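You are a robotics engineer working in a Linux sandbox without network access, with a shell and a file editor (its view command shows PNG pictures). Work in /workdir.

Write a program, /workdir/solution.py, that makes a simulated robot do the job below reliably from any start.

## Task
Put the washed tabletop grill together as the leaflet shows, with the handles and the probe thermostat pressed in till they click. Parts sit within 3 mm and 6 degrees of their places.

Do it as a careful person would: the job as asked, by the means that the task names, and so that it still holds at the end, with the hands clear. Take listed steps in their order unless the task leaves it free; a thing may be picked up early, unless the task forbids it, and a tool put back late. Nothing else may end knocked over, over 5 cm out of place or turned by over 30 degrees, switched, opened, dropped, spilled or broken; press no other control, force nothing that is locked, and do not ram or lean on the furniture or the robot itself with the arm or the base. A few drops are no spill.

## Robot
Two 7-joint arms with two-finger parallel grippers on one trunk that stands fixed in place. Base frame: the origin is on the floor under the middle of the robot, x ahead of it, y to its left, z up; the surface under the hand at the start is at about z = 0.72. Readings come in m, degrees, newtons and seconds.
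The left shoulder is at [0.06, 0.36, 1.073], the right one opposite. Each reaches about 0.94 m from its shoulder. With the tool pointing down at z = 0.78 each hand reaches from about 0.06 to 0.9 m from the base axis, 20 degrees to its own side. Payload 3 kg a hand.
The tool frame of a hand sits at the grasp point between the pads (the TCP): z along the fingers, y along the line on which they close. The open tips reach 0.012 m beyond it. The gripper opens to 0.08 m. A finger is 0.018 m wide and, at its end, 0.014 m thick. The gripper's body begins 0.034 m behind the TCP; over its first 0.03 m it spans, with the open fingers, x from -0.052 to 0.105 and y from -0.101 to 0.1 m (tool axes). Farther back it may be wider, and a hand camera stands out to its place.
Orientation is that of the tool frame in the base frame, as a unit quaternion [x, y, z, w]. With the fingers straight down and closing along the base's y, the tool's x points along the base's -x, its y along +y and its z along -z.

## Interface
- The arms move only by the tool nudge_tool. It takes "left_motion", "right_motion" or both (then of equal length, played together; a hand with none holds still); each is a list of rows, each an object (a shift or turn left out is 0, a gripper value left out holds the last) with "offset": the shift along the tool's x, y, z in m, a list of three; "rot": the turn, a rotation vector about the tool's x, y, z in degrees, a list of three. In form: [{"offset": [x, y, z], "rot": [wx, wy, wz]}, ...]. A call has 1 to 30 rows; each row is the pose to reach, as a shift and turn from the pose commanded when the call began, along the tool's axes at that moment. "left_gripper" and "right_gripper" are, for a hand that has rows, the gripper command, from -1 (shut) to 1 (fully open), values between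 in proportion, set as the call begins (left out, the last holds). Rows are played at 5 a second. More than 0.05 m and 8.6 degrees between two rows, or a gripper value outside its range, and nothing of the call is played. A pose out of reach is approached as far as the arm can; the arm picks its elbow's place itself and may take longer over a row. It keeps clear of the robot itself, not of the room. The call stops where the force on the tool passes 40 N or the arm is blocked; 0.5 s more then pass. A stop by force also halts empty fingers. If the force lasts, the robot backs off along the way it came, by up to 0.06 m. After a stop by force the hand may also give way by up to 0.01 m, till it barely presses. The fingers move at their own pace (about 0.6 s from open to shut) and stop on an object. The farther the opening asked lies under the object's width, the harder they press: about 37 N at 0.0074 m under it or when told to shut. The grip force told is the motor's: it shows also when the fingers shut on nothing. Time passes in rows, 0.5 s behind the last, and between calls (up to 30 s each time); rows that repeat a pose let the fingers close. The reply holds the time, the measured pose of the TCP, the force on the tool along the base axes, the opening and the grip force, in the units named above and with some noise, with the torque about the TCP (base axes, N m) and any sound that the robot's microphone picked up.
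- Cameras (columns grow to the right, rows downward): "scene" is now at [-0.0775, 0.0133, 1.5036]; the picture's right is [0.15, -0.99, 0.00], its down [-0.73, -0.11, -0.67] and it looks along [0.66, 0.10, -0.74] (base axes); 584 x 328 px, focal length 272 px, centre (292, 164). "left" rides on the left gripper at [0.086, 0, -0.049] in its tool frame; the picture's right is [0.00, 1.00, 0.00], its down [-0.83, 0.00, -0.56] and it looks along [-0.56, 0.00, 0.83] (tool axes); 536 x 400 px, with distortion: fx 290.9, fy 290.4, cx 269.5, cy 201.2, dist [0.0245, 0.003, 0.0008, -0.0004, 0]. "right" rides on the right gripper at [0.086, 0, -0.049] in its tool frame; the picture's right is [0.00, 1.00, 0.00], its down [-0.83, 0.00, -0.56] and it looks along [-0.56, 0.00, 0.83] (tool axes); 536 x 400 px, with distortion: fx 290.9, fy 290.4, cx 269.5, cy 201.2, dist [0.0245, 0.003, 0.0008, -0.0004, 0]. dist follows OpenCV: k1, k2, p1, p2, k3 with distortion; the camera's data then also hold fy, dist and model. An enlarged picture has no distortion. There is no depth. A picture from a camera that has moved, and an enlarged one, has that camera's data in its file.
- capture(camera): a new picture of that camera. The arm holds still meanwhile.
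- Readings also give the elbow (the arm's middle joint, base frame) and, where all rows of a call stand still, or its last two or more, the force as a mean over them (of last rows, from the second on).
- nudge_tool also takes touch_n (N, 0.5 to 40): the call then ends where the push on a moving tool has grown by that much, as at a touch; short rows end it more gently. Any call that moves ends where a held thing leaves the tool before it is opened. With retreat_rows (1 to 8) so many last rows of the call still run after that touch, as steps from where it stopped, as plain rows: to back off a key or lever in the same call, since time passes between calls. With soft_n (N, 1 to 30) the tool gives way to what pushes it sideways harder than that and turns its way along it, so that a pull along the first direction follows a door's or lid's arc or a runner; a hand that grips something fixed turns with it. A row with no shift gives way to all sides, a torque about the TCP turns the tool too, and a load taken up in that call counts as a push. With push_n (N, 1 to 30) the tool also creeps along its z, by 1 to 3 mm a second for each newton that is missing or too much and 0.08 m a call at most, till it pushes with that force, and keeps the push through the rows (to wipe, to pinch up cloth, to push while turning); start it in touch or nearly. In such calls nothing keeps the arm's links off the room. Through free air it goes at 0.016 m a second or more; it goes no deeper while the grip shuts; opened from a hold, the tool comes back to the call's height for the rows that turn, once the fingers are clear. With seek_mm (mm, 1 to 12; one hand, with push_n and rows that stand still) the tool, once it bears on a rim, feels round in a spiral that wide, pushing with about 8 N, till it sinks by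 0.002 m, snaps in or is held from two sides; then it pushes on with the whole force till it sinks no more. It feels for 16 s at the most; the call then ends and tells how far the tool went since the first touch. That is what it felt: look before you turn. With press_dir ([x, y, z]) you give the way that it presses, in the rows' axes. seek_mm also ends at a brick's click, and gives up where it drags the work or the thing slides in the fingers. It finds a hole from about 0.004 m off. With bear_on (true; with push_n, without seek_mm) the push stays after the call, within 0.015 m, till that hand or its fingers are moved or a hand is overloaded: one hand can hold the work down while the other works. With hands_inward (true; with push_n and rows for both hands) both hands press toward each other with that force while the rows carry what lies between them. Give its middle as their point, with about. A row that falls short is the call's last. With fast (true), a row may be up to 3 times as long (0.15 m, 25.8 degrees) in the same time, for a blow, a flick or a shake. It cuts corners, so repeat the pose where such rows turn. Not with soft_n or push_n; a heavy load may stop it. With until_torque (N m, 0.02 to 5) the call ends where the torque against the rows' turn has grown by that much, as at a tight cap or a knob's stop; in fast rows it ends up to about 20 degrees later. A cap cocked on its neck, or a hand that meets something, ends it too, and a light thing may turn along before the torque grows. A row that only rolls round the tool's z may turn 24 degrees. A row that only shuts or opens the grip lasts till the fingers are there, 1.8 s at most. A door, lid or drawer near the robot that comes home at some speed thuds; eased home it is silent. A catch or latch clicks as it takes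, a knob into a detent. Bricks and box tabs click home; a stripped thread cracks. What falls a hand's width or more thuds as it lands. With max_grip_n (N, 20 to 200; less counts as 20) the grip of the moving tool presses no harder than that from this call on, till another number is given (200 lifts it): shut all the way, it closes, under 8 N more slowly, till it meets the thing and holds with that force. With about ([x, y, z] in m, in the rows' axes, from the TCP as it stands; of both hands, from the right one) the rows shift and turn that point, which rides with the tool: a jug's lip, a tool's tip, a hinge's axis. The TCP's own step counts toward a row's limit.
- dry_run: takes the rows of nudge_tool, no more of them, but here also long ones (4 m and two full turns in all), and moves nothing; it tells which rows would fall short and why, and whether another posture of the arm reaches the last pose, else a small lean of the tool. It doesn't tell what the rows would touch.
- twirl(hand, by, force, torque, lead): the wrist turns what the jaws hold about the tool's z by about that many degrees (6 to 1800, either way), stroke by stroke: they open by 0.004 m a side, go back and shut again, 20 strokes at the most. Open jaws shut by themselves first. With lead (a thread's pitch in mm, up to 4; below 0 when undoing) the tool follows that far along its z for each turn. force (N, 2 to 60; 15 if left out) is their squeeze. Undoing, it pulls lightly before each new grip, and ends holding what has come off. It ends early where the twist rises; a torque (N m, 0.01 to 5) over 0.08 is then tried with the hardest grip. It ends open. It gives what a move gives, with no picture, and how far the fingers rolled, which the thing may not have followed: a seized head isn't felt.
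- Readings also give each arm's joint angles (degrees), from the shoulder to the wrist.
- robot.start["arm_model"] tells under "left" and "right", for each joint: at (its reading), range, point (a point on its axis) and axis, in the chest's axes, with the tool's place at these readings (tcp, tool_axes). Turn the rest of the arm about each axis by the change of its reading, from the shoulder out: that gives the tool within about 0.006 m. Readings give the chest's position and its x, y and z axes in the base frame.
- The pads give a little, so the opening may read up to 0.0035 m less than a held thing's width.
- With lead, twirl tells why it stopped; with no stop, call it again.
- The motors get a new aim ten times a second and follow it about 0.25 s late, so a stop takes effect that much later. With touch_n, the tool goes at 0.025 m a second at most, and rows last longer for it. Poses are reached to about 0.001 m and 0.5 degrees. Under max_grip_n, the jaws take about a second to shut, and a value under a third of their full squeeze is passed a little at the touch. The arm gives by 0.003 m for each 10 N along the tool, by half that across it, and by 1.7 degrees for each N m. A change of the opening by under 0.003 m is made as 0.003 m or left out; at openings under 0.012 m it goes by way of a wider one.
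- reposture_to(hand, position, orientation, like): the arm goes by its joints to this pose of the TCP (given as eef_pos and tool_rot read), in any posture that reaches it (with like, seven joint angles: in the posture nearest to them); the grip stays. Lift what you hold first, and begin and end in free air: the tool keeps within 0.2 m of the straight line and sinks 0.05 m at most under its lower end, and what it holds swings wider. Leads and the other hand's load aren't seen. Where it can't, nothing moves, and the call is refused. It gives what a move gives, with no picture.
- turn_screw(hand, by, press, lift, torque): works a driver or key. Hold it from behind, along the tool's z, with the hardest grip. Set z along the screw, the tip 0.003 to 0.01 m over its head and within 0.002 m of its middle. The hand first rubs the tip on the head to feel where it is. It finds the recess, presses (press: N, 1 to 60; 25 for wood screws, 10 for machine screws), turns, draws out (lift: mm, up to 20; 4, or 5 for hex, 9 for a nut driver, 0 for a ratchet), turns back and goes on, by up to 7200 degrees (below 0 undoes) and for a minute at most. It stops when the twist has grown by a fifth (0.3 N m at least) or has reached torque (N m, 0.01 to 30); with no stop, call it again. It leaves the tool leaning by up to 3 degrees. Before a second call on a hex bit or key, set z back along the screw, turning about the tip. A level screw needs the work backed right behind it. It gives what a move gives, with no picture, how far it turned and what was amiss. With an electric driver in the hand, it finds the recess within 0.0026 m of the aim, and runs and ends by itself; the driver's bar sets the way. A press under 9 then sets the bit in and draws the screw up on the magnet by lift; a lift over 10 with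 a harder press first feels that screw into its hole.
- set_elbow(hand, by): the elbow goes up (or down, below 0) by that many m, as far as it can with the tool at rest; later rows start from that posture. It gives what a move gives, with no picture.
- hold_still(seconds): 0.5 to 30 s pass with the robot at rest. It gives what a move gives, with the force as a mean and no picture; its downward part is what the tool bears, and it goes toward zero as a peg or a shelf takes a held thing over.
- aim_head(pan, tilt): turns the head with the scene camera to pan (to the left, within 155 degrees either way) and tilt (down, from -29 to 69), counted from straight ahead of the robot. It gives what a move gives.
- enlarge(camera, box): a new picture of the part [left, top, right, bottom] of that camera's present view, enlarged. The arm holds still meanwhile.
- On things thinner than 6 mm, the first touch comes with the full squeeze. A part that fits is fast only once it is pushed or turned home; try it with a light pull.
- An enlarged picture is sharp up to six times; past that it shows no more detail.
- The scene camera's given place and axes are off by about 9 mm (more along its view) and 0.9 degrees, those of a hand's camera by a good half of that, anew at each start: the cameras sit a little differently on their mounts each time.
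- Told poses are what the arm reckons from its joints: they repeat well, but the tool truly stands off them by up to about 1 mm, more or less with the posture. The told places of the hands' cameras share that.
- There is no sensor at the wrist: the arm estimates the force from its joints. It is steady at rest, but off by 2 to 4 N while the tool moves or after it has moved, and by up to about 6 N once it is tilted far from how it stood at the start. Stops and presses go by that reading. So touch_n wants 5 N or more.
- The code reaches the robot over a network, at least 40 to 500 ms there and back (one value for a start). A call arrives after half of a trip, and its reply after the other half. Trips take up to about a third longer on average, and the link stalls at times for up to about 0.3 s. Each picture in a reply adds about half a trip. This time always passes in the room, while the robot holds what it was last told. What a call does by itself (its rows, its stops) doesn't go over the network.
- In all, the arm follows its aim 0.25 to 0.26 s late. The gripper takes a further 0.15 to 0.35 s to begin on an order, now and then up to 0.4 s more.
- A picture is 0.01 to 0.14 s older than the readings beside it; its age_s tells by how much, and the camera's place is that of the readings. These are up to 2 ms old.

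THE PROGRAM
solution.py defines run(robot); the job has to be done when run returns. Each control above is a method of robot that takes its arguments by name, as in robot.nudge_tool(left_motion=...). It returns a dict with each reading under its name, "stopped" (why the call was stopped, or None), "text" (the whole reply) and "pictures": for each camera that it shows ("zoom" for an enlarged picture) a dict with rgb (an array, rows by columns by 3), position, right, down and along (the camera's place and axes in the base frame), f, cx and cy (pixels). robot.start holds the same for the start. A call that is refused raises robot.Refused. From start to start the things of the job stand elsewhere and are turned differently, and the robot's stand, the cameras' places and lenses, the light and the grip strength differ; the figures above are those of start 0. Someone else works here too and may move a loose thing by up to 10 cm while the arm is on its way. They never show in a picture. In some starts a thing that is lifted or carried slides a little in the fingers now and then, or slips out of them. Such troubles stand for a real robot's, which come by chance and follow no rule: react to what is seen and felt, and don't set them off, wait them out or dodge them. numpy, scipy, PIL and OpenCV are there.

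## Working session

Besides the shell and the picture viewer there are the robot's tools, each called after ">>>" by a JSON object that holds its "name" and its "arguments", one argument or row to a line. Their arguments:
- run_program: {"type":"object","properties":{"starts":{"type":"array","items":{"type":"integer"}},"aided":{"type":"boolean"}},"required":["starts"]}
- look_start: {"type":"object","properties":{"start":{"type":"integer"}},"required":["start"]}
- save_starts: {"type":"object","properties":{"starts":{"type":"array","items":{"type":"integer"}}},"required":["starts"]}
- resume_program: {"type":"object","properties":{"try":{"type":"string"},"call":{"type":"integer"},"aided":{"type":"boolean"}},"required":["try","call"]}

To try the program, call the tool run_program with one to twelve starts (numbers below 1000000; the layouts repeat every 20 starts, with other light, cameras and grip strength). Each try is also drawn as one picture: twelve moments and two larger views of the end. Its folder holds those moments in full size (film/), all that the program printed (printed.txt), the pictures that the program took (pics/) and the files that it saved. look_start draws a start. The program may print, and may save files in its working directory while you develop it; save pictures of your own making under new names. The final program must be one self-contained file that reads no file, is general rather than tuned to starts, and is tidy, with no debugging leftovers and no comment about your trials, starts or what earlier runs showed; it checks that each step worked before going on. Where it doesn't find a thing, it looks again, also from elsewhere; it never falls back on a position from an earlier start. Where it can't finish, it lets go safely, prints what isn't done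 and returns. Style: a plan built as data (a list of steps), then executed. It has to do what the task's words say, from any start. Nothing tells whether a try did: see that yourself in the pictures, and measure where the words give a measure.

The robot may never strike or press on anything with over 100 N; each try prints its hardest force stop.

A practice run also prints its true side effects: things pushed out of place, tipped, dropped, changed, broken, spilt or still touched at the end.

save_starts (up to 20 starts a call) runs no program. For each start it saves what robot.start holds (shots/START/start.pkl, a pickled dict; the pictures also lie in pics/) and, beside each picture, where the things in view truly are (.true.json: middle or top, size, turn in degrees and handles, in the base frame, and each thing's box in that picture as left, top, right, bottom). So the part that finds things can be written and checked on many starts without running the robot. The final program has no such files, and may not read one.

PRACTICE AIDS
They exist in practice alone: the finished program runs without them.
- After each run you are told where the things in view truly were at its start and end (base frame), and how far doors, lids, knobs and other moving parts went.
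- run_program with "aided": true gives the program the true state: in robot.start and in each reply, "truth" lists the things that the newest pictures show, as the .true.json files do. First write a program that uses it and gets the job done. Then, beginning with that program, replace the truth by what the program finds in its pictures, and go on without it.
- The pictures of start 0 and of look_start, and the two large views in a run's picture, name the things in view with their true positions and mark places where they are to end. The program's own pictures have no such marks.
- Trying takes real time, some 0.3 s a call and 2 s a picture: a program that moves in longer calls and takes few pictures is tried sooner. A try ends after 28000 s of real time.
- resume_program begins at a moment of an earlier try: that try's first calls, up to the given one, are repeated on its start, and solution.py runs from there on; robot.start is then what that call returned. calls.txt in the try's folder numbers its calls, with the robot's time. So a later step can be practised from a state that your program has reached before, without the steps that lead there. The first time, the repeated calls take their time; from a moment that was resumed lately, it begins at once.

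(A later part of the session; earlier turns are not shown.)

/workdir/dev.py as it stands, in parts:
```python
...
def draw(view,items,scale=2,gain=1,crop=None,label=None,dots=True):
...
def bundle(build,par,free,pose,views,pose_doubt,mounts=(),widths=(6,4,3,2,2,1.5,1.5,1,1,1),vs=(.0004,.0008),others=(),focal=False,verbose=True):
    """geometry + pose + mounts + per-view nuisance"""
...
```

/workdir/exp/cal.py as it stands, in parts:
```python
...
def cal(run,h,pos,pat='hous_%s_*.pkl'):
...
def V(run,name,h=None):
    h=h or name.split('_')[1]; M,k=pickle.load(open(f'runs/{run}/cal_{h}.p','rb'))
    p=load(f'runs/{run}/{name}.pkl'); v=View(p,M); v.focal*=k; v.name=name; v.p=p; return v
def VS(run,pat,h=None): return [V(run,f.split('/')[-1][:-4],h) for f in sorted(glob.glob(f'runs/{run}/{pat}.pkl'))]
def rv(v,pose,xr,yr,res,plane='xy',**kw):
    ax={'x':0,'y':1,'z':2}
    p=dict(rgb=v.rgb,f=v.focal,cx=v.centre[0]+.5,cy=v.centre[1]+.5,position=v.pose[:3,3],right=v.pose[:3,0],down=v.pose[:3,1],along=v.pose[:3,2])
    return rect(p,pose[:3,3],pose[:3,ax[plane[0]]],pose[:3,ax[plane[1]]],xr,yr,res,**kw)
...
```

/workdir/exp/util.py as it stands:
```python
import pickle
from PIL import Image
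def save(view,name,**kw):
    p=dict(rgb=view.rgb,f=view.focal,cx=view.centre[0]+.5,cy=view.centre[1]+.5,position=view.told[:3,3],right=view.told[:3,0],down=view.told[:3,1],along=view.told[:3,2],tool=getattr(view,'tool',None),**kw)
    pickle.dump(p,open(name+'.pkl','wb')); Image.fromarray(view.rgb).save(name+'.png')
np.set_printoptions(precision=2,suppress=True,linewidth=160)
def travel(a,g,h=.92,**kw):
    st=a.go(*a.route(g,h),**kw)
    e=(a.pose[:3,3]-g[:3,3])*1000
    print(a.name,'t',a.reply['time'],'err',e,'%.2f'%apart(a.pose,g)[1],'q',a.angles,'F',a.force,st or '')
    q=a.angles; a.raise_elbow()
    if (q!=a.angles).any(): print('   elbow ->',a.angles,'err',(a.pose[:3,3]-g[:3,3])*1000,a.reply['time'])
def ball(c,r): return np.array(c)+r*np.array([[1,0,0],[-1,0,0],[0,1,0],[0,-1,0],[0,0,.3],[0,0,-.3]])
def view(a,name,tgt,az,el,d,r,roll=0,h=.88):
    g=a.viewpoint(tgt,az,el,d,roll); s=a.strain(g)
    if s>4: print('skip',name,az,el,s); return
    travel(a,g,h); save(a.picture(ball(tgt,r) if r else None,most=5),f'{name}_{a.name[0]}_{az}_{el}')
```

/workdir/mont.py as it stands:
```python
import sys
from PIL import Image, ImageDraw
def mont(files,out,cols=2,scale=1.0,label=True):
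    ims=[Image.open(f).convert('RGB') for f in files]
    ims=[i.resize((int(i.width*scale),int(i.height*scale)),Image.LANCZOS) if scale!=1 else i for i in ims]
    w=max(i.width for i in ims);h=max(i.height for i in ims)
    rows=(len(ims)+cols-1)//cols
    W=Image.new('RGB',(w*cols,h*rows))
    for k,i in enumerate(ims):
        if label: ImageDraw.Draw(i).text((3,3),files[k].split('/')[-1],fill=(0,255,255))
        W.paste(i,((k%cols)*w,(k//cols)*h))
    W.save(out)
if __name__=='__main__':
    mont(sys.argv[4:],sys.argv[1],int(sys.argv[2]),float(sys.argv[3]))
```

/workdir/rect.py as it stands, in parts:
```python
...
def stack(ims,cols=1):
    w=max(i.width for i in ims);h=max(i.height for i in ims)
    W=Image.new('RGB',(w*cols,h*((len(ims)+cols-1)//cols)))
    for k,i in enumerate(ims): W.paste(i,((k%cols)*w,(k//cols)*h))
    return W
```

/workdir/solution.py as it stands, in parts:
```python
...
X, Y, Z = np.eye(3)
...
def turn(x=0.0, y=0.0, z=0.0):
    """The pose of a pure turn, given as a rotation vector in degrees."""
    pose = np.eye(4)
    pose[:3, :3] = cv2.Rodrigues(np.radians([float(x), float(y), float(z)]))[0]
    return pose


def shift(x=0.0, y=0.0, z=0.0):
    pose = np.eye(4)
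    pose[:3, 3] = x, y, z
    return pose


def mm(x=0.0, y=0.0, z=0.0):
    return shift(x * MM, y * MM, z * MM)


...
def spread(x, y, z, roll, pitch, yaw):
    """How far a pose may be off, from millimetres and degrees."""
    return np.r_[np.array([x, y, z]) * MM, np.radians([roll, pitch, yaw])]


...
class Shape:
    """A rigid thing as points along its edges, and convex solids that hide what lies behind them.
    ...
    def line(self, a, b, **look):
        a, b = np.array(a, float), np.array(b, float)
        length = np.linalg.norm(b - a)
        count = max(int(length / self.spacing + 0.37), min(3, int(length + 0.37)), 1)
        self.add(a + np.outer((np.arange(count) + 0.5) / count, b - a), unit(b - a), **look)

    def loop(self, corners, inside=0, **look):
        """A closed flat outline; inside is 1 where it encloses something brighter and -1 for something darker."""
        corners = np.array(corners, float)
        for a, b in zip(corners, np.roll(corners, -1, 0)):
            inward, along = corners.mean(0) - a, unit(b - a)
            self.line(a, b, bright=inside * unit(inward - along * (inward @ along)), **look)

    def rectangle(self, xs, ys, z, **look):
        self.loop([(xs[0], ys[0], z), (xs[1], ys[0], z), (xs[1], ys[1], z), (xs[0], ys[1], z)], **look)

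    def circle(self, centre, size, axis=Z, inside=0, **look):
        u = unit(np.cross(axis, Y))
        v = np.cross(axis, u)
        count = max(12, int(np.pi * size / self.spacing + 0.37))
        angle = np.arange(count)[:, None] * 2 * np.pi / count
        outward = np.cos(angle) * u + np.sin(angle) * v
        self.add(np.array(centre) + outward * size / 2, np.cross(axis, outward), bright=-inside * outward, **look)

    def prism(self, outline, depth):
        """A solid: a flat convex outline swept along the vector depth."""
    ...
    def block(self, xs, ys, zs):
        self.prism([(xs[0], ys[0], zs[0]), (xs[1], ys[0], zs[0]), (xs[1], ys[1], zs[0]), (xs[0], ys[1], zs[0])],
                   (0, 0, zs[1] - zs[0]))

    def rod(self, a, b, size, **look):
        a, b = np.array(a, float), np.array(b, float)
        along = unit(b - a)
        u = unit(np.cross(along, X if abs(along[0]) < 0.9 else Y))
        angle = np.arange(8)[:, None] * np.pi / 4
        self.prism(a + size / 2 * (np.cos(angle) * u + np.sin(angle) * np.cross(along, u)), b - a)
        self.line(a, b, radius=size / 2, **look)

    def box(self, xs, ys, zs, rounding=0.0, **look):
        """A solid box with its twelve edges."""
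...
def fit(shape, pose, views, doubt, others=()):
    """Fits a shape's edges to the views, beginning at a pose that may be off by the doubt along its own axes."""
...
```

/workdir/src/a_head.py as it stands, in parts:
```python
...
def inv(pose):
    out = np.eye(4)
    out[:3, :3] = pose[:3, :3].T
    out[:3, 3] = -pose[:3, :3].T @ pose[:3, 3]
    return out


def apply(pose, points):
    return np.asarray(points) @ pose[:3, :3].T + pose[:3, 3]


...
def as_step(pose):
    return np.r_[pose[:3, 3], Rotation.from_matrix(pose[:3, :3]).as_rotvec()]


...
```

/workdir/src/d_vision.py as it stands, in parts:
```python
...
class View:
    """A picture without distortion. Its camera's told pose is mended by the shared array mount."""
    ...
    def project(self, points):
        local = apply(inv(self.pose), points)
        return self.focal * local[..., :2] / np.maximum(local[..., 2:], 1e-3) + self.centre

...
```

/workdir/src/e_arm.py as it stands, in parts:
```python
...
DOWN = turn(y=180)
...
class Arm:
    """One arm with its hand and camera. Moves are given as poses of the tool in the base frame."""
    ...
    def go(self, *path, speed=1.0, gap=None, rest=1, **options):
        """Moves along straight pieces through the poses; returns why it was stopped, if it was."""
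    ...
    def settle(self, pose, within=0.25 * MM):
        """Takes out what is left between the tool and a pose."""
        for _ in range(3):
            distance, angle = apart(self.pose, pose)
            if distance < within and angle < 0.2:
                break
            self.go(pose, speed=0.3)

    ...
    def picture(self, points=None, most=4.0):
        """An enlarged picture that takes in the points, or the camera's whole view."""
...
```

View /workdir/tmp/m.png

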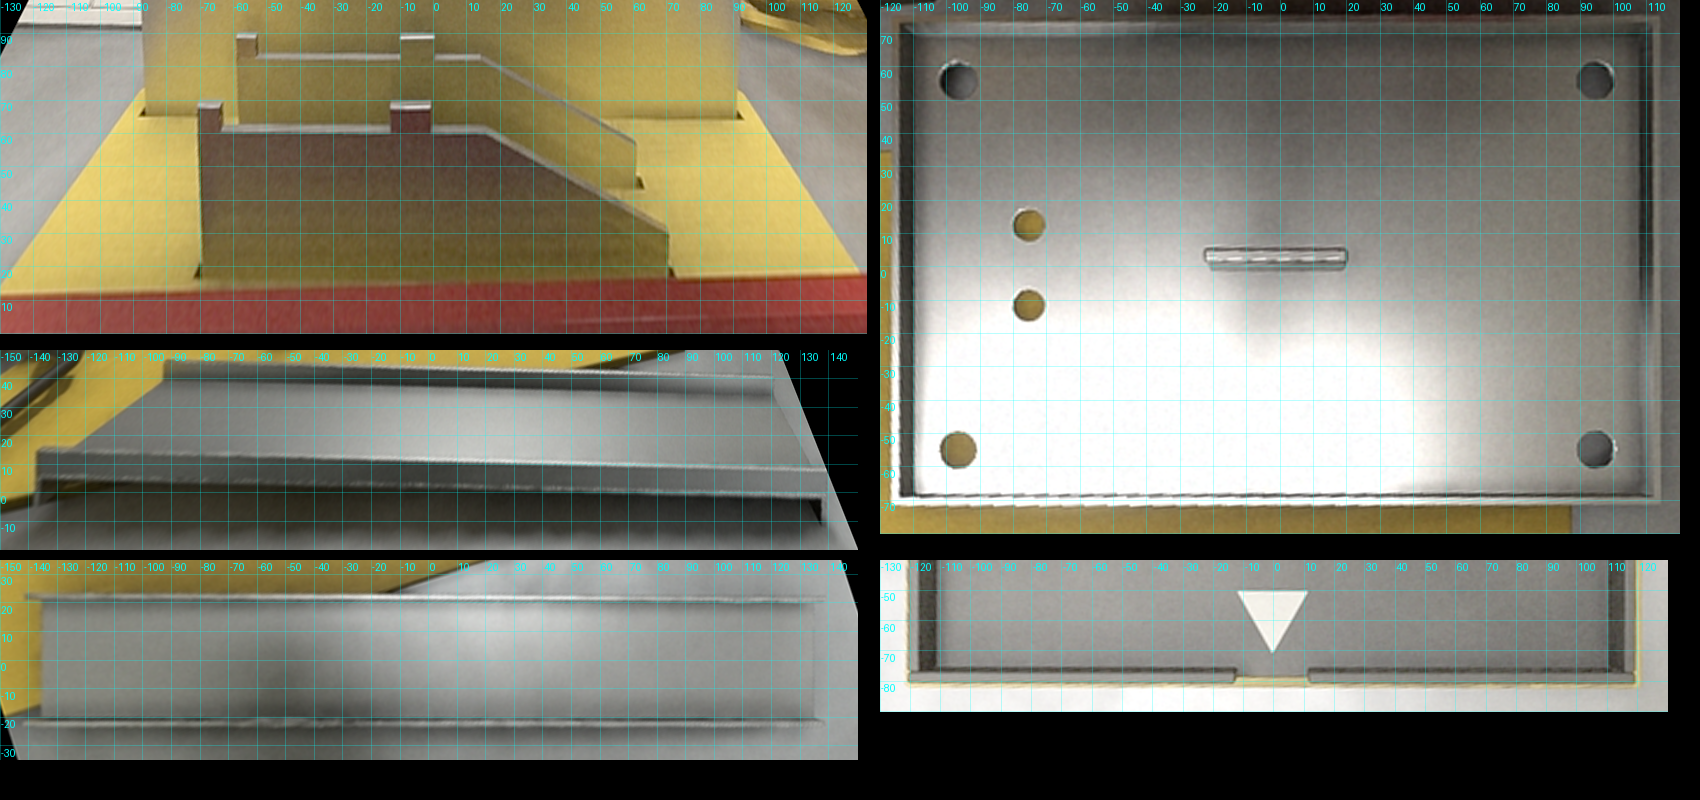

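```bash
cd /workdir
cat > exp/m_p.py <<'E'
from exp.cal import *
from types import SimpleNamespace as NS
R='006_start5'
def chute(**k):
    p=NS(**k); s=Shape(1.5)
    s.box((-p.a,p.a),(-p.b,p.b),(p.z,26)); s.rectangle((-p.ia,p.ia),(-p.ib,p.ib),26)
    s.block((-p.ba,p.ba),(-p.bb,p.bb),(0,p.z))
    s.rectangle((-p.ba,p.ba),(-p.bb,p.bb),p.z0)
    for i in(1,-1):
        for j in(1,-1): s.line((i*p.ba,j*p.bb,p.z0),(i*p.ta,j*p.tb,p.z))
    return s
def cup(**k):
    p=NS(**k); s=Shape(2)
    s.box((p.x0,p.x1),(-p.w,p.w),(p.z0,p.h),rounding=0); s.edges=[]
    for sg in(1,-1):
        s.line((p.x0+7,sg*(p.w-.5),p.h-.5),(p.x1-7,sg*(p.w-.5),p.h-.5),radius=.5,faces=(sg*Y,Z),glare=-1)
        s.line((p.x0+7,sg*(p.wb-2),p.z0+2),(p.x1-7,sg*(p.wb-2),p.z0+2),radius=2,faces=(sg*Y,-Z),glare=-1)
        s.line((p.x1-p.r,sg*(p.w-p.r),3),(p.x1-p.r,sg*(p.w-p.r),p.h-1),radius=p.r,faces=(sg*Y,X),glare=-1)
    s.line((p.x1-.5,-p.w+7,p.h-.5),(p.x1-.5,p.w-7,p.h-.5),radius=.5,faces=(X,Z),glare=-1)
    s.line((p.xb-2,-p.w+7,p.z0+2),(p.xb-2,p.w-7,p.z0+2),radius=2,faces=(X,-Z),glare=-1)
    s.box((p.f0,p.f1),(-44,44),(0,26),rounding=1,glare=-1)
    s.box((-51.5,p.f0+2),(-p.kw,p.kw),(p.k0,p.k1),rounding=3,glare=-1)
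    return s
def thermo(**k):
    p=NS(**k); s=Shape(2)
    s.box((p.x0,0),(-p.w,p.w),(0,p.h),rounding=p.r,glare=-1)
    s.rod((0,0,p.pz),(p.pl-2,0,p.pz),p.pd)
    s.rod((p.dx,0,p.h),(p.dx,0,p.dh-1),p.dd); s.circle((p.dx,0,p.dh-.5),p.dd-.5,inside=1)
    s.rectangle((p.m0,p.m1),(-p.mw,p.mw),p.dh,inside=-1)
    s.line((p.pl,-.6,p.pz),(p.pl,.6,p.pz))
    return s
def handle(**k):
    p=NS(**k); s=Shape(2)
    s.box((-p.l,p.l),(-p.w,p.w),(p.z,46),rounding=p.r,glare=-1)
    for i in(1,-1): s.rod((i*p.lx,0,p.z0),(i*p.lx,0,p.z),p.d,glare=-1); s.circle((i*p.lx,0,p.z0),p.d,inside=-1)
    return s
def elem(**k):
    p=NS(**k); s=Shape(2)
    s.box((-p.a,p.a),(p.b0,p.b1),(p.z0,22))
    for i in(1,-1):
        s.circle((i*p.hx,0,22),p.hd,inside=-1)
        s.rod((i*p.tx,47,p.tz),(i*p.tx,137,p.tz),p.td,glare=-1)
        s.rod((i*p.nx,12,p.tz),(i*p.nx,22,p.tz),p.td,glare=-1)
        s.rod((i*17,p.d0,p.tz),(i*27,p.d1,p.tz),p.td,glare=-1)
    s.rod((-20,p.ey,p.tz),(20,p.ey,p.tz),p.td,glare=-1)
    s.box((-p.fa,p.fa),(p.f0,p.f1),(0,p.fz))
    return s
def refl(**k):
    p=NS(**k); s=Shape(3)
    for i in(1,-1):
        s.block(sorted((i*p.a,i*(p.a-p.t))),(-p.b,p.b),(0,p.h)); s.block((-p.a,p.a),sorted((i*p.b,i*(p.b-p.t))),(0,p.h))
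        s.circle((12*i,-74,p.fl),p.cd)
        for j in(1,-1): s.circle((55*i,95*j,p.fl),p.hd)
    s.block((-p.a,p.a),(-p.b,p.b),(0,p.fl))
    s.rectangle((-p.a,p.a),(-p.b,p.b),p.h); s.rectangle((-p.a+p.t,p.a-p.t),(-p.b+p.t,p.b-p.t),p.h);s.rectangle((-p.a,p.a),(-p.b,p.b),0)
    s.box((-p.ta,p.ta),(-p.tb,p.tb),(p.fl,p.th))
    return s
def plate(**k):
    p=NS(**k); s=Shape(3)
    s.block((p.x0+1.5,p.x1),(-p.b,p.b),(p.z0,p.fl))
    for i in(1,-1):
        s.box((p.x0,p.x0+p.t),sorted((i*p.n,i*p.b)),(p.z1,26))
        s.box((p.x0+p.t,p.x1-p.t),sorted((i*p.b,i*(p.b-p.t))),(p.z0,26))
    s.box((p.x1-p.t,p.x1),(-p.b,p.b),(p.z0,26))
    s.loop([(p.a0,0,p.az),(p.a1,p.aw,p.az),(p.a1,-p.aw,p.az)],inside=1)
    return s
def warm(**k):
    p=NS(**k); s=Shape(3)
    s.block((-p.a,p.a),(-p.b,p.b),(p.z0,p.z1))
    for i in(1,-1):
        s.box(sorted((i*p.a,i*(p.a-p.t))),(-p.b,p.b),(p.z0,20))
        s.box((-p.fa,p.fa),sorted((i*p.fb,i*(p.fb-p.t))),(0,p.z1))
    return s
def guard(**k):
    p=NS(**k); s=Shape(2); t=p.t
    s.prism([(-70,-t,0),(70,-t,0),(70,-t,p.h),(p.k,-t,p.h),(-70,-t,p.l)],(0,2*t,0))
    for y in(t,-t):
        s.line((70,y,16),(70,y,p.h)); s.line((p.t2,y,p.h),(p.t1,y,p.h)); s.line((p.t0,y,p.h),(p.k,y,p.h)); s.line((p.k,y,p.h),(-70,y,p.l)); s.line((-70,y,p.l),(-70,y,16))
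    s.box((p.t2,p.t3),(-t,t),(p.h,70)); s.box((p.t0,p.t1),(-t,t),(p.h,70))
    return s
def ins(**k):
    p=NS(**k); s=Shape(1.5); s.rod((0,0,0),(0,0,26),p.d); s.circle((0,0,26),p.d,inside=1); s.circle((0,0,26),p.b,inside=-1); s.circle((0,0,p.z0),p.d); return s
J={'chute':(chute,dict(a=9,b=20,z=24,ia=5.3,ib=16.3,ba=5,bb=12,z0=0,ta=7,tb=15),shift(.513,-.323,.726)@turn(z=175),VS(R,'chute*')),
'chute0':(chute,dict(a=9,b=20,z=24,ia=5.3,ib=16.3,ba=5,bb=12,z0=0,ta=7,tb=15),shift(.6,-.128,.726),None),
'cup':(cup,dict(x0=-27,x1=50,xb=49,w=36.5,wb=35.5,z0=.5,h=22,r=6,f0=-31,f1=-27.5,kw=10.5,k0=5,k1=22),shift(.406,-.282,.726)@turn(z=-40),VS(R,'cup*')),
'thermo':(thermo,dict(x0=-58,w=19.3,h=29,r=3,pz=15,pl=35,pd=5,dx=-34,dh=35,dd=31,m0=-34,m1=-21,mw=1.7),shift(.418,-.17,.726),VS(R,'thermo*')),
'handle':(handle,dict(l=43,w=8,z=34,r=3,lx=34,z0=12,d=13),shift(.555,-.292,.728)@turn(z=90),VS(R,'handle*')),
'elem':(elem,dict(a=22,b0=-12,b1=12,z0=0,hx=12,hd=7.4,tx=32.3,tz=15,td=6,nx=12,d0=29,d1=39,ey=149.5,fa=11,f0=143,f1=155,fz=12),shift(.68,-.376,.723)@turn(z=182)@mm(y=-74),VS(R,'elem*')),
'refl':(refl,dict(a=70,b=110,t=2,h=8,fl=1.5,cd=9.4,hd=11,ta=2,tb=20,th=19),shift(.649,.468,.726)@turn(z=4),VS(R,'refl*')),
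'plate':(plate,dict(x0=-81,x1=81,b=120,z0=10,z1=12,fl=14,t=4,n=12,a0=-72,a1=-52,aw=11,az=14),shift(.435,.406,.726)@turn(z=4),VS(R,'plate*')),
'warm':(warm,dict(a=23,b=139,z0=9,z1=10.5,t=1.5,fa=23,fb=139),shift(.47,-.439,.723)@turn(z=108),VS(R,'warm*')),
'guard':(guard,dict(t=1,h=62,k=-16,l=30,t0=0,t1=12,t2=63,t3=70),shift(.648,.066,.724)@turn(z=-89),VS(R,'rack*')),
}
if __name__=='__main__':
  ims=[]
  for n in sys.argv[1:]:
    b,par,pose,views=J[n]; print('==',n)
    f=fit(b(**par),pose,views,spread(1.5,1.5,1.5,3 if n in('elem','warm','guard') else .3,3 if n in('elem','warm') else .3,1)); print(f.score)
    par,pose=bundle(b,par,list(par),f.pose,views,spread(1,1,1,.3,.3,.3),widths=(6,5,4,3,3,2,2,1.5,1.5,1,1,1),vs=(.0003,.0005))
    ims+=[draw(v,[(b(**par),pose)],scale=1,gain=1.6,label=v.name) for v in views[-3:]]
  stack(ims,3).save('tmp/m.png')
E
./py exp/m_p.py chute cup thermo handle
```

```text
== chute
0.6065573585383637
pose [ 512.78 -323.53  727.64] [ -0.02   0.1  174.67]
a=9.03, b=20.01, z=23.94, ia=5.31, ib=16.30, ba=5.25, bb=12.30, z0=0.76, ta=7.05, tb=15.10
views 163/0.83/0.15 239/0.73/0.17 224/0.82/0.19
== cup
0.5472088991443258
pose [ 406.57 -281.92  724.24] [  0.08  -0.14 -39.68]
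x0=-27.00(4.0), x1=50.81(0.2), xb=49.00(4.0), w=36.24, wb=35.50(4.0), z0=0.50(4.0), h=23.42, r=6.00(4.0), f0=-31.19, f1=-27.39, kw=11.05, k0=2.98(2.5), k1=25.00
views 219/0.70/0.14 91/0.73/0.21 122/0.84/0.13
== thermo
0.5925746235480228
pose [ 419.84 -170.13  727.74] [ 0.02  0.   -0.  ]
x0=-60.00(0.2), w=19.87, h=26.09(0.6), r=4.90(0.8), pz=16.74(0.5), pl=34.13(0.2), pd=4.72, dx=-35.83(0.2), dh=35.03(0.4), dd=30.36, m0=-35.90(0.2), m1=-23.33(0.2), mw=1.76
views 178/0.88/0.15 173/0.66/0.19
== handle
0.5047347616616896
pose [ 554.76 -292.58  729.41] [ 0.06  0.16 89.98]
l=42.57, w=7.81, z=33.86(0.3), r=2.20(0.3), lx=33.92, z0=11.23(0.2), d=13.67
views 108/0.84/0.16 157/0.90/0.15 108/0.89/0.18
```

View /workdir/tmp/m.png

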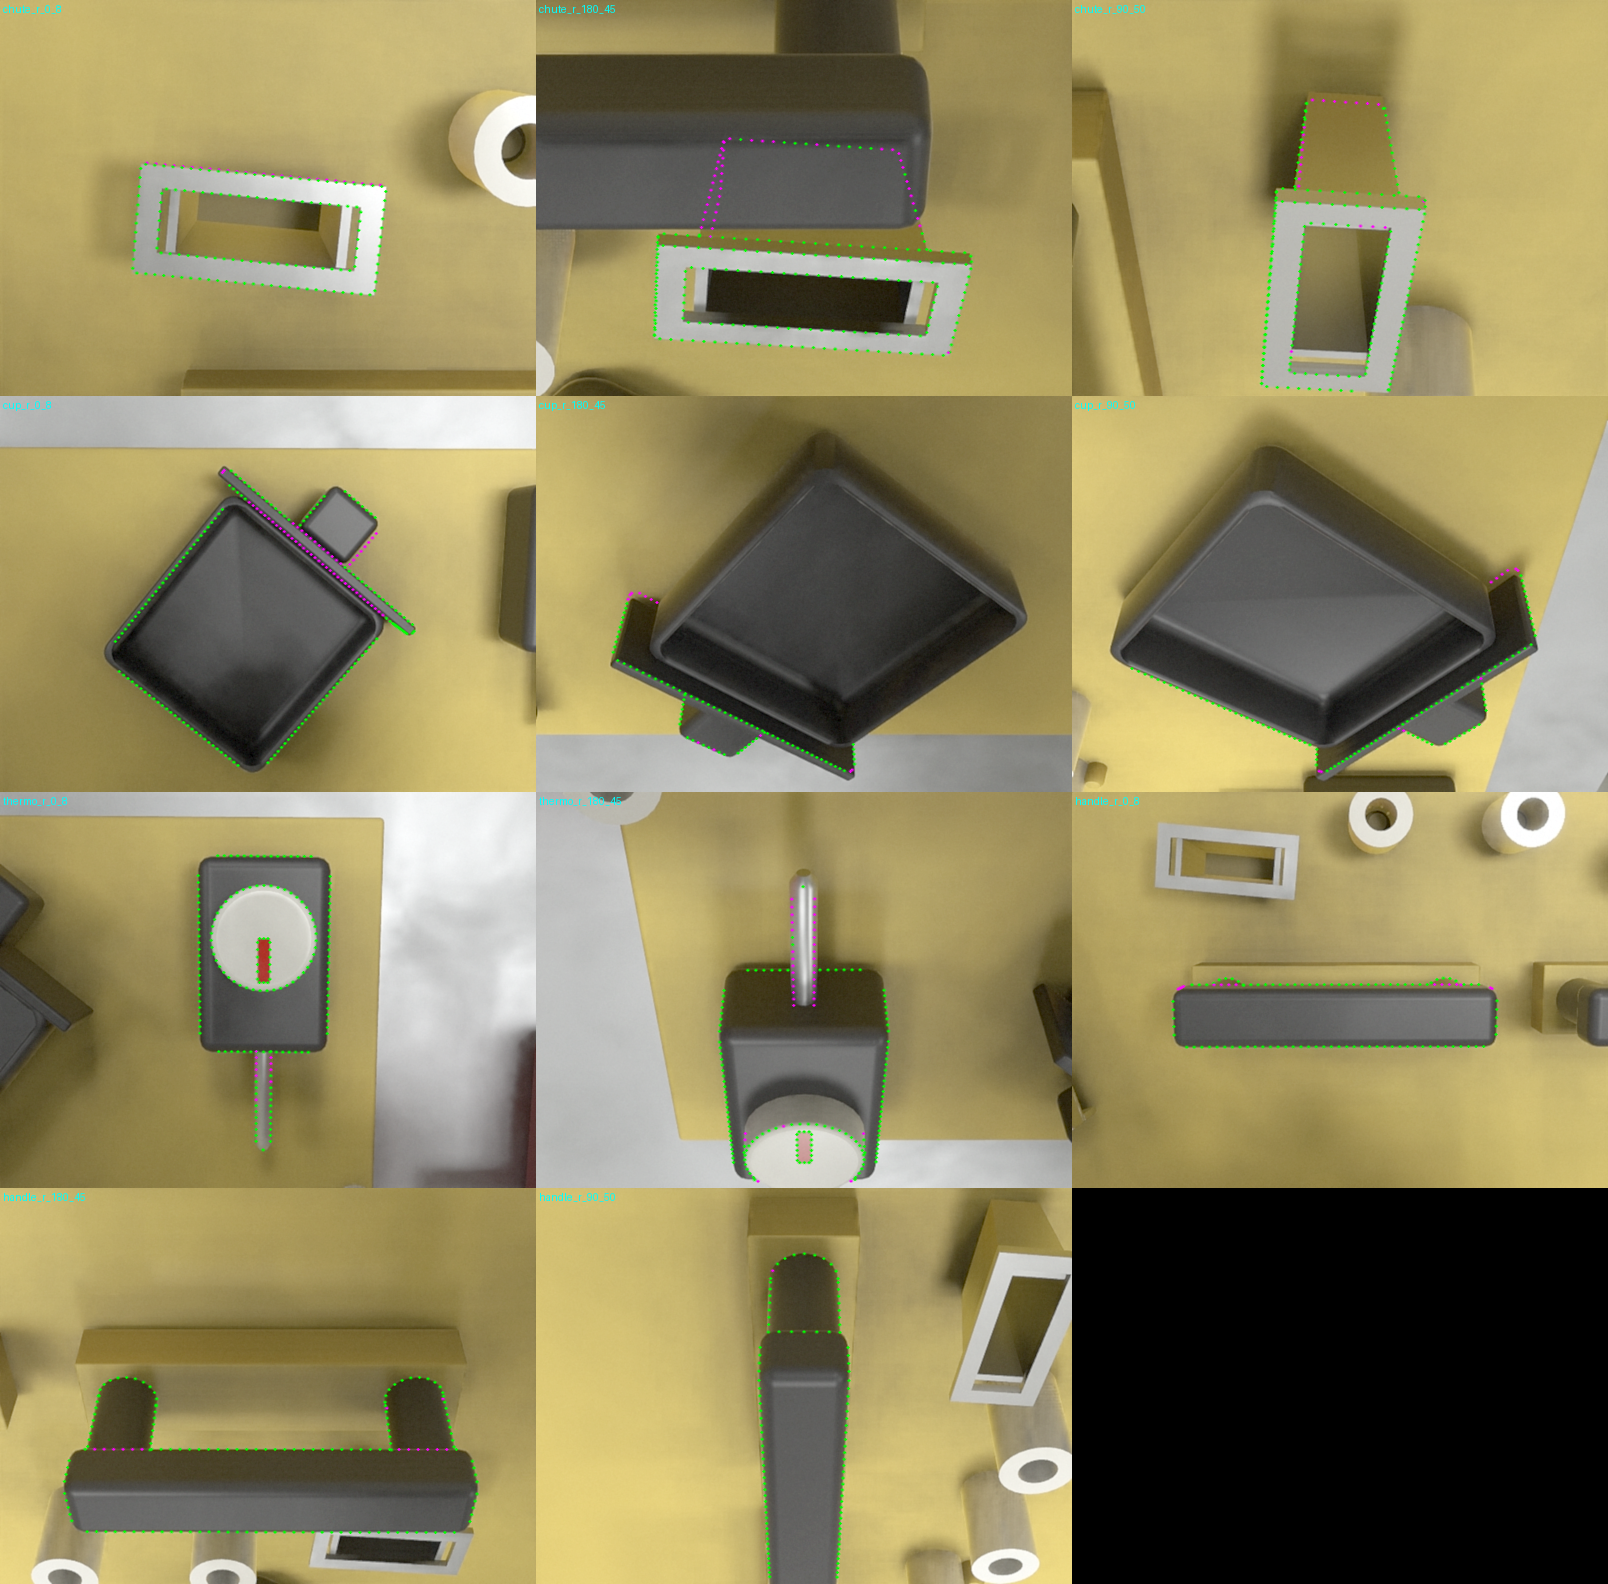

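```bash
cd /workdir; python3 - <<'E'
import re
s=open('exp/m_p.py').read()
s=s.replace("s.box((p.x0,p.x1),(-p.w,p.w),(p.z0,p.h),rounding=0); s.edges=[]","s.block((-27,p.x1-1.8),(-p.w+1.8,p.w-1.8),(p.z0+.6,p.h-.5))")
s=s.replace("if __name__=='__main__':","import os\nG=float(os.environ.get('G',1))\nif __name__=='__main__':")
s=s.replace("    f=fit(b(","    for v in views: v.smooth=cv2.GaussianBlur((255*(v.rgb/255.)**G).astype('f4'),(0,0),.7)\n    f=fit(b(")
open('exp/m_p.py','w').write(s)
E
G=2.2 ./py exp/m_p.py handle cup chute elem| grep -v views; ./py exp/m_p.py cup elem refl plate warm guard; python3 -c "
from PIL import Image
i=Image.open('tmp/m.png'); i.crop((0,396,i.width,i.height)).resize((1286,1584)).save('tmp/m.png')"
```

```text
== handle
0.4769590330840206
pose [ 554.86 -292.57  729.52] [-0.06  0.07 89.99]
l=42.71, w=7.89, z=33.37(0.3), r=2.66(0.3), lx=33.91, z0=11.12(0.2), d=13.82
== cup
0.4171201353474055
pose [ 406.2  -282.08  727.36] [  0.08  -0.07 -39.65]
x0=-27.00(4.0), x1=51.35(0.2), xb=49.00(4.0), w=37.50, wb=37.51(0.2), z0=1.55(0.4), h=19.47, r=6.00(0.6), f0=-31.01, f1=-27.09, kw=10.95, k0=13.21(0.5), k1=21.92
== chute
0.5742553434056537
pose [ 512.84 -323.53  727.63] [ -0.16   0.12 174.67]
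a=9.00, b=19.98, z=23.92, ia=5.35, ib=16.32, ba=5.08, bb=13.12(0.3), z0=0.07(0.3), ta=7.04, tb=15.00
== elem
0.40859308440956665
pose [ 678.15 -302.93  727.88] [  -0.12    3.47 -178.08]
a=21.79, b0=-11.80, b1=11.83, z0=0.46, hx=11.96, hd=7.65, tx=33.88, tz=12.19, td=6.76, nx=11.99, d0=27.18, d1=33.49, ey=149.87(0.2), fa=11.23, f0=142.47(0.2), f1=154.86(0.2), fz=9.14
== cup
0.5313105519248889
pose [ 406.12 -282.63  724.3 ] [ -0.02  -0.05 -39.68]
x0=-27.00(4.0), x1=50.94(0.2), xb=49.00(4.0), w=36.20, wb=37.65(0.2), z0=4.83(0.4), h=23.47, r=4.50(0.7), f0=-31.19, f1=-27.53, kw=10.67, k0=21.14(0.7), k1=25.06
views 219/0.63/0.14 169/0.64/0.21 169/0.86/0.13
== elem
0.4861920632906886
pose [ 677.97 -302.86  728.11] [  -1.61    4.34 -177.3 ]
a=21.79, b0=-11.68, b1=11.89, z0=0.15, hx=11.88, hd=7.28, tx=32.45, tz=13.88, td=6.46, nx=12.12, d0=28.89(0.2), d1=35.43(0.2), ey=148.74(0.2), fa=11.79, f0=142.97(0.2), f1=154.46(0.2), fz=9.73
views 461/0.34/0.31 461/0.46/0.22 468/0.42/0.28 459/0.41/0.28 413/0.36/0.31
== refl
0.7007437240372745
pose [649.03 467.27 727.59] [-0.06 -0.03  3.98]
a=70.03, b=109.88, t=2.11, h=10.60, fl=1.27, cd=9.16, hd=10.74, ta=1.32, tb=19.68, th=17.16
views 683/0.69/0.19 622/0.83/0.17 678/0.76/0.16 591/0.89/0.17 656/0.78/0.17
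== plate
0.8401288836719503
pose [434.86 405.37 727.05] [-0.05 -0.11  4.07]
x0=-80.75(0.9), x1=80.53(0.9), b=119.57(0.2), z0=9.14, z1=11.10(0.5), fl=14.00(4.0), t=3.60, n=12.09, a0=-72.22(0.9), a1=-50.69(0.9), aw=12.32, az=13.92
views 668/0.83/0.18 560/0.77/0.17 580/0.85/0.18
== warm
0.7388121017521447
pose [ 469.6 -440.1  724.4] [ -1.86  -0.79 108.11]
a=22.35, b=138.80(0.2), z0=10.68, z1=12.24, t=-0.00, fa=22.20, fb=138.68(0.2)
views 646/0.60/0.25 679/0.60/0.25 673/0.87/0.17
== guard
0.8713076451962061
pose [650.5   66.44 724.65] [  3.12  -3.08 -88.65]
t=1.08, h=62.36, k=-14.97(0.2), l=30.22(0.2), t0=1.17, t1=13.04, t2=63.26, t3=69.91
views 216/0.88/0.15 212/0.81/0.21 225/0.92/0.13 201/0.87/0.15
```

View /workdir/tmp/m.png

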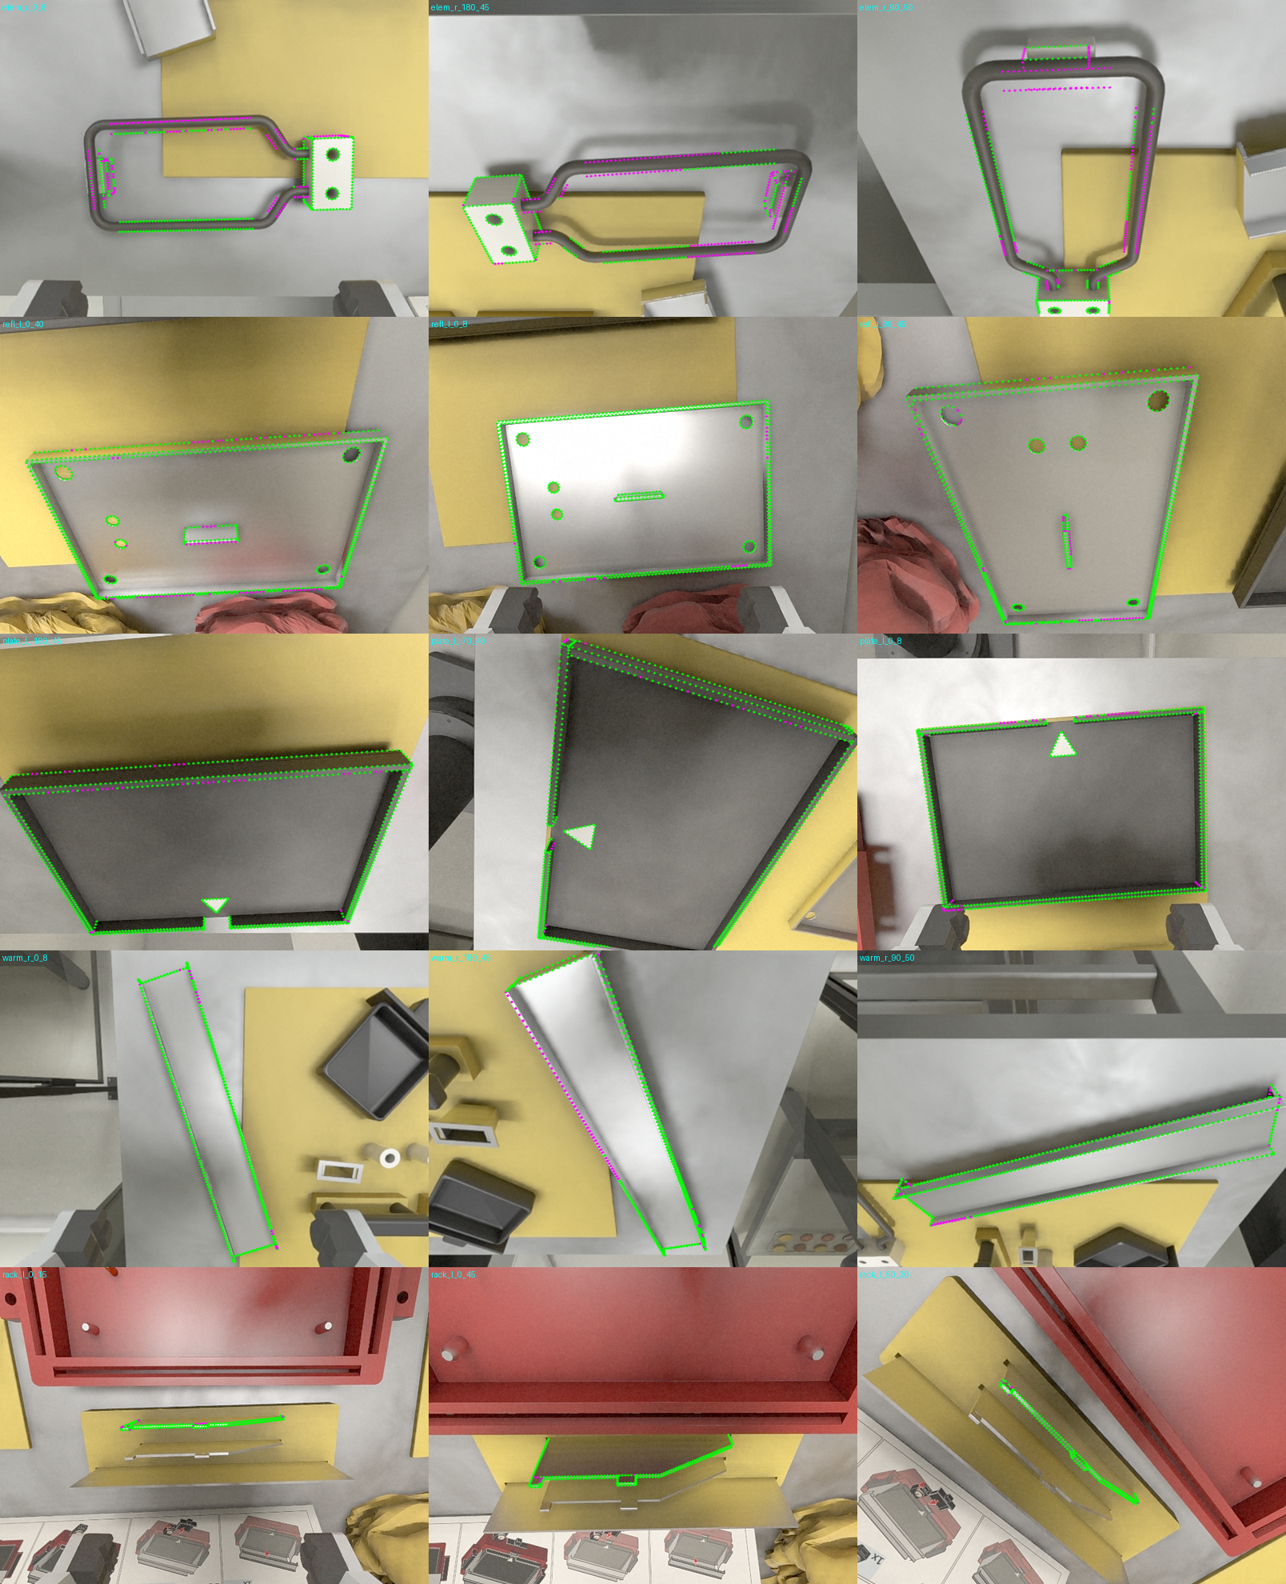

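```bash
cd /workdir
cat > exp/e4.py <<'E'
def grasp(p,yaw,tilt=0): return mm(*p)@turn(z=yaw)@DOWN@turn(y=tilt)
def scene(robot,a,name,c,r):
    p=robot.last_scene; v=View(p); px=v.project(np.array(c)); w=max(r*v.focal/np.linalg.norm(v.pose[:3,3]-c),28)
    q=robot.enlarge(camera='scene',box=[int(px[0]-w*1.78),int(px[1]-w),int(px[0]+w*1.78),int(px[1]+w)])['pictures']['zoom']
    v=View(q); v.tool=a.pose; save(v,name)
class W:
    def __init__(s,r): s.r=r
    def __getattr__(s,k): return getattr(s.r,k)
def run(robot):
    robot=W(robot)
    L,R=Arm(robot,'left'),Arm(robot,'right')
    robot.aim_head(pan=0,tilt=15); robot.last_scene=robot.capture(camera='scene')['pictures']['scene']
    travel(R,shift(.42,-.45,1.02)@DOWN)
    S=shift(.62,.08,1.28)@turn(y=-18)
    for yaw in(0,-90):
        travel(L,S@turn(z=yaw)@DOWN,1.1); scene(robot,L,f'grip_{yaw}',apply(L.pose,[0,0,-.05]),.11)
        if yaw==0: L.go(L.pose,gap=18,rest=4)
        scene(robot,L,f'tip_{yaw}',apply(L.pose,[0,0,-.015]),.04)
    def show(a,name,P,G,w,r,yaws,park=True):
        g=P@G
        travel(a,mm(z=60)@g,.92,gap=w+14); a.settle(mm(z=60)@g); a.go(g,speed=.4); a.settle(g); f0=a.force
        a.go(g,gap=0,rest=5); print(name,'gap',a.opening,a.reply[a.name+'_gripper_force'],a.force-f0,a.reply['text'][-200:] if 'sound' in a.reply['text'] else '')
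        t0=a.reply[a.name+'_wrist_torque']
        a.go(mm(z=40)@g,speed=.25,rest=3); print(' lifted',a.opening,a.force-f0,np.array(a.reply[a.name+'_wrist_torque'])-t0,np.degrees(as_step(inv(g)@a.pose)[3:]))
        save(a.picture(),f'held_{name}')
        S=shift(.60,.08*a.side,1.28)@turn(y=-18)
        for yaw in yaws:
            travel(a,S@turn(z=yaw)@DOWN,1.1); scene(robot,a,f'{name}_{yaw}',apply(a.pose@inv(G),[0,0,.012]),r)
        travel(a,mm(z=30)@g,.95); a.settle(mm(z=30)@g); save(a.picture(),f'held2_{name}')
        print(a.go(mm(z=.3)@g,speed=.3,touch_n=8)); a.go(a.pose,gap=w+14,rest=4); a.go(mm(z=80)@g,speed=.5)
    show(L,'plate',shift(.435,.406,.726)@turn(z=4),grasp((79,0,27.5),-90),4,.085,(-90,0))
    travel(L,shift(.42,.48,1.02)@DOWN)
    show(R,'handle',shift(.555,-.292,.728)@turn(z=90),grasp((0,0,44),0),16,.04,(90,0))
    show(R,'thermo',shift(.419,-.17,.726),grasp((-30,0,28),0),40,.04,(90,180,0))
    show(R,'cup',shift(.406,-.282,.726)@turn(z=-40),grasp((-42,0,22),0),22,.04,(90,0,180))
    show(R,'elem',shift(.68,-.376,.723)@turn(z=182)@mm(y=-74)@turn(x=-2),grasp((0,0,22),-90),44,.06,(90,180))
E
./mk exp/e4.py
```

```text
(no output)
```

>>> {"name": "run_program", "arguments": {
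  "starts": [5]
}}

```text
start 5: the program crashed; ended at 39 s after 23 calls; force stops 0; side effects: none; picture: runs/007_start5/film.png
truly, at the start (base frame, m): grill housing middle [0.515, 0.065, 0.751], turned -90.0 degrees; cooking plate middle [0.435, 0.406, 0.739], turned -86.0 degrees; heat reflector middle [0.649, 0.468, 0.735], turned -86.0 degrees; insulator middle [0.483, -0.137, 0.739], turned 88.0 degrees; insulator middle [0.512, -0.194, 0.739], turned -172.0 degrees; insulator middle [0.5, -0.236, 0.739], turned -90.0 degrees; insulator middle [0.5, -0.279, 0.739], turned -90.0 degrees; heating element middle [0.68, -0.376, 0.734], turned 92.0 degrees; grease chute middle [0.513, -0.323, 0.739], turned 85.0 degrees; grease cup middle [0.406, -0.282, 0.739], turned -130.0 degrees; bun warmer middle [0.47, -0.439, 0.733], turned 18.0 degrees; long splash guard middle [0.698, 0.068, 0.759], turned -89.0 degrees; sloped splash guard middle [0.673, 0.067, 0.759], turned -89.0 degrees; sloped splash guard middle [0.648, 0.066, 0.759], turned -89.0 degrees; carrying handle middle [0.555, -0.182, 0.751], turned 0.0 degrees; carrying handle middle [0.555, -0.292, 0.751], turned 0.0 degrees
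truly, at the end (base frame, m): grill housing middle [0.515, 0.065, 0.751], turned -90.0 degrees; cooking plate middle [0.452, 0.408, 0.739], turned -85.0 degrees; heat reflector middle [0.649, 0.468, 0.735], turned -86.0 degrees; insulator middle [0.483, -0.137, 0.739], turned 88.0 degrees; insulator middle [0.512, -0.194, 0.739], turned -172.0 degrees; insulator middle [0.5, -0.236, 0.739], turned -90.0 degrees; insulator middle [0.5, -0.279, 0.739], turned -90.0 degrees; heating element middle [0.68, -0.376, 0.734], turned 92.0 degrees; grease chute middle [0.513, -0.323, 0.739], turned 85.0 degrees; grease cup middle [0.406, -0.282, 0.739], turned -130.0 degrees; bun warmer middle [0.47, -0.439, 0.733], turned 18.0 degrees; long splash guard middle [0.698, 0.068, 0.759], turned -89.0 degrees; sloped splash guard middle [0.673, 0.067, 0.759], turned -89.0 degrees; sloped splash guard middle [0.648, 0.066, 0.759], turned -89.0 degrees; carrying handle middle [0.555, -0.182, 0.751], turned 0.0 degrees; carrying handle middle [0.555, -0.292, 0.751], turned 0.0 degrees
right t 4.1 err [0.3 0.  0.2] 0.20 q [ -5.1 -28.   -9.  154.5  -5.2  53.2 -10. ] F [-0.3 -1.1  2.4] 
left t 6.5 err [ 0.3 -0.5  0.3] 0.24 q [20.6  3.   8.7 88.9 -9.6 72.6 31.1] F [-0.5  1.9 -0.4] 
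left t 14.0 err [-0.3  0.1  0. ] 0.37 q [ 18.6   2.9  10.8  89.2  -9.8  72.4 -59.3] F [-0.4  0.6 -0.9] 
left t 19.3 err [-2.01  0.29 -0.1 ] 0.21 q [  1.9  15.4  -7.4 145.5   6.   19.4 -96.7] F [ 0.2  0.4 -0.5] 
plate gap 4.0 34.7 [-0.5 -0.2 -0.6] 
 lifted 6.6 [ 0.2  0.2 -7.5] [-0.33 -0.41 -0.16] [ 0.24  0.09 -0.21]
left t 38.2 err [ -86.2  332.3 -389.6] 18.56 q [  2.1   3.3  -8.5 145.7   0.6  31.2 -92.8] F [ 0.   0.3 -0.5] stopped in row 3 (left hand): the held thing left the tool; the commanded pose is now the measured one
Traceback (most recent call last):
  File "solution.py", line 728, in run
    show(L,'plate',shift(.435,.406,.726)@turn(z=4),grasp((79,0,27.5),-90),4,.085,(-90,0))
    ~~~~^^^^^^^^^^^^^^^^^^^^^^^^^^^^^^^^^^^^^^^^^^^^^^^^^^^^^^^^^^^^^^^^^^^^^^^^^^^^^^^^^
  File "solution.py", line 725, in show
    travel(a,S@turn(z=yaw)@DOWN,1.1); scene(robot,a,f'{name}_{yaw}',apply(a.pose@inv(G),[0,0,.012]),r)
                                      ~~~~~^^^^^^^^^^^^^^^^^^^^^^^^^^^^^^^^^^^^^^^^^^^^^^^^^^^^^^^^^^^
  File "solution.py", line 701, in scene
    q=robot.enlarge(camera='scene',box=[int(px[0]-w*1.78),int(px[1]-w),int(px[0]+w*1.78),int(px[1]+w)])['pictures']['zoom']
      ~~~~~~~~~~~~~^^^^^^^^^^^^^^^^^^^^^^^^^^^^^^^^^^^^^^^^^^^^^^^^^^^^^^^^^^^^^^^^^^^^^^^^^^^^^^^^^^^^
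Refused: 368 is not a number from 0 to 328
```

```bash
cd /workdir; R=runs/007_start5; python3 mont.py tmp/m.png 3 0.95 $R/grip_0.png $R/grip_-90.png $R/held_plate.png $R/tip_0.png $R/tip_-90.png; cat $R/calls.txt | tail -6
```

```text
17 28.4 s nudge_tool
18 29.8 s nudge_tool
19 33.0 s nudge_tool
20 36.2 s nudge_tool
21 36.5 s enlarge
22 38.2 s nudge_tool
```

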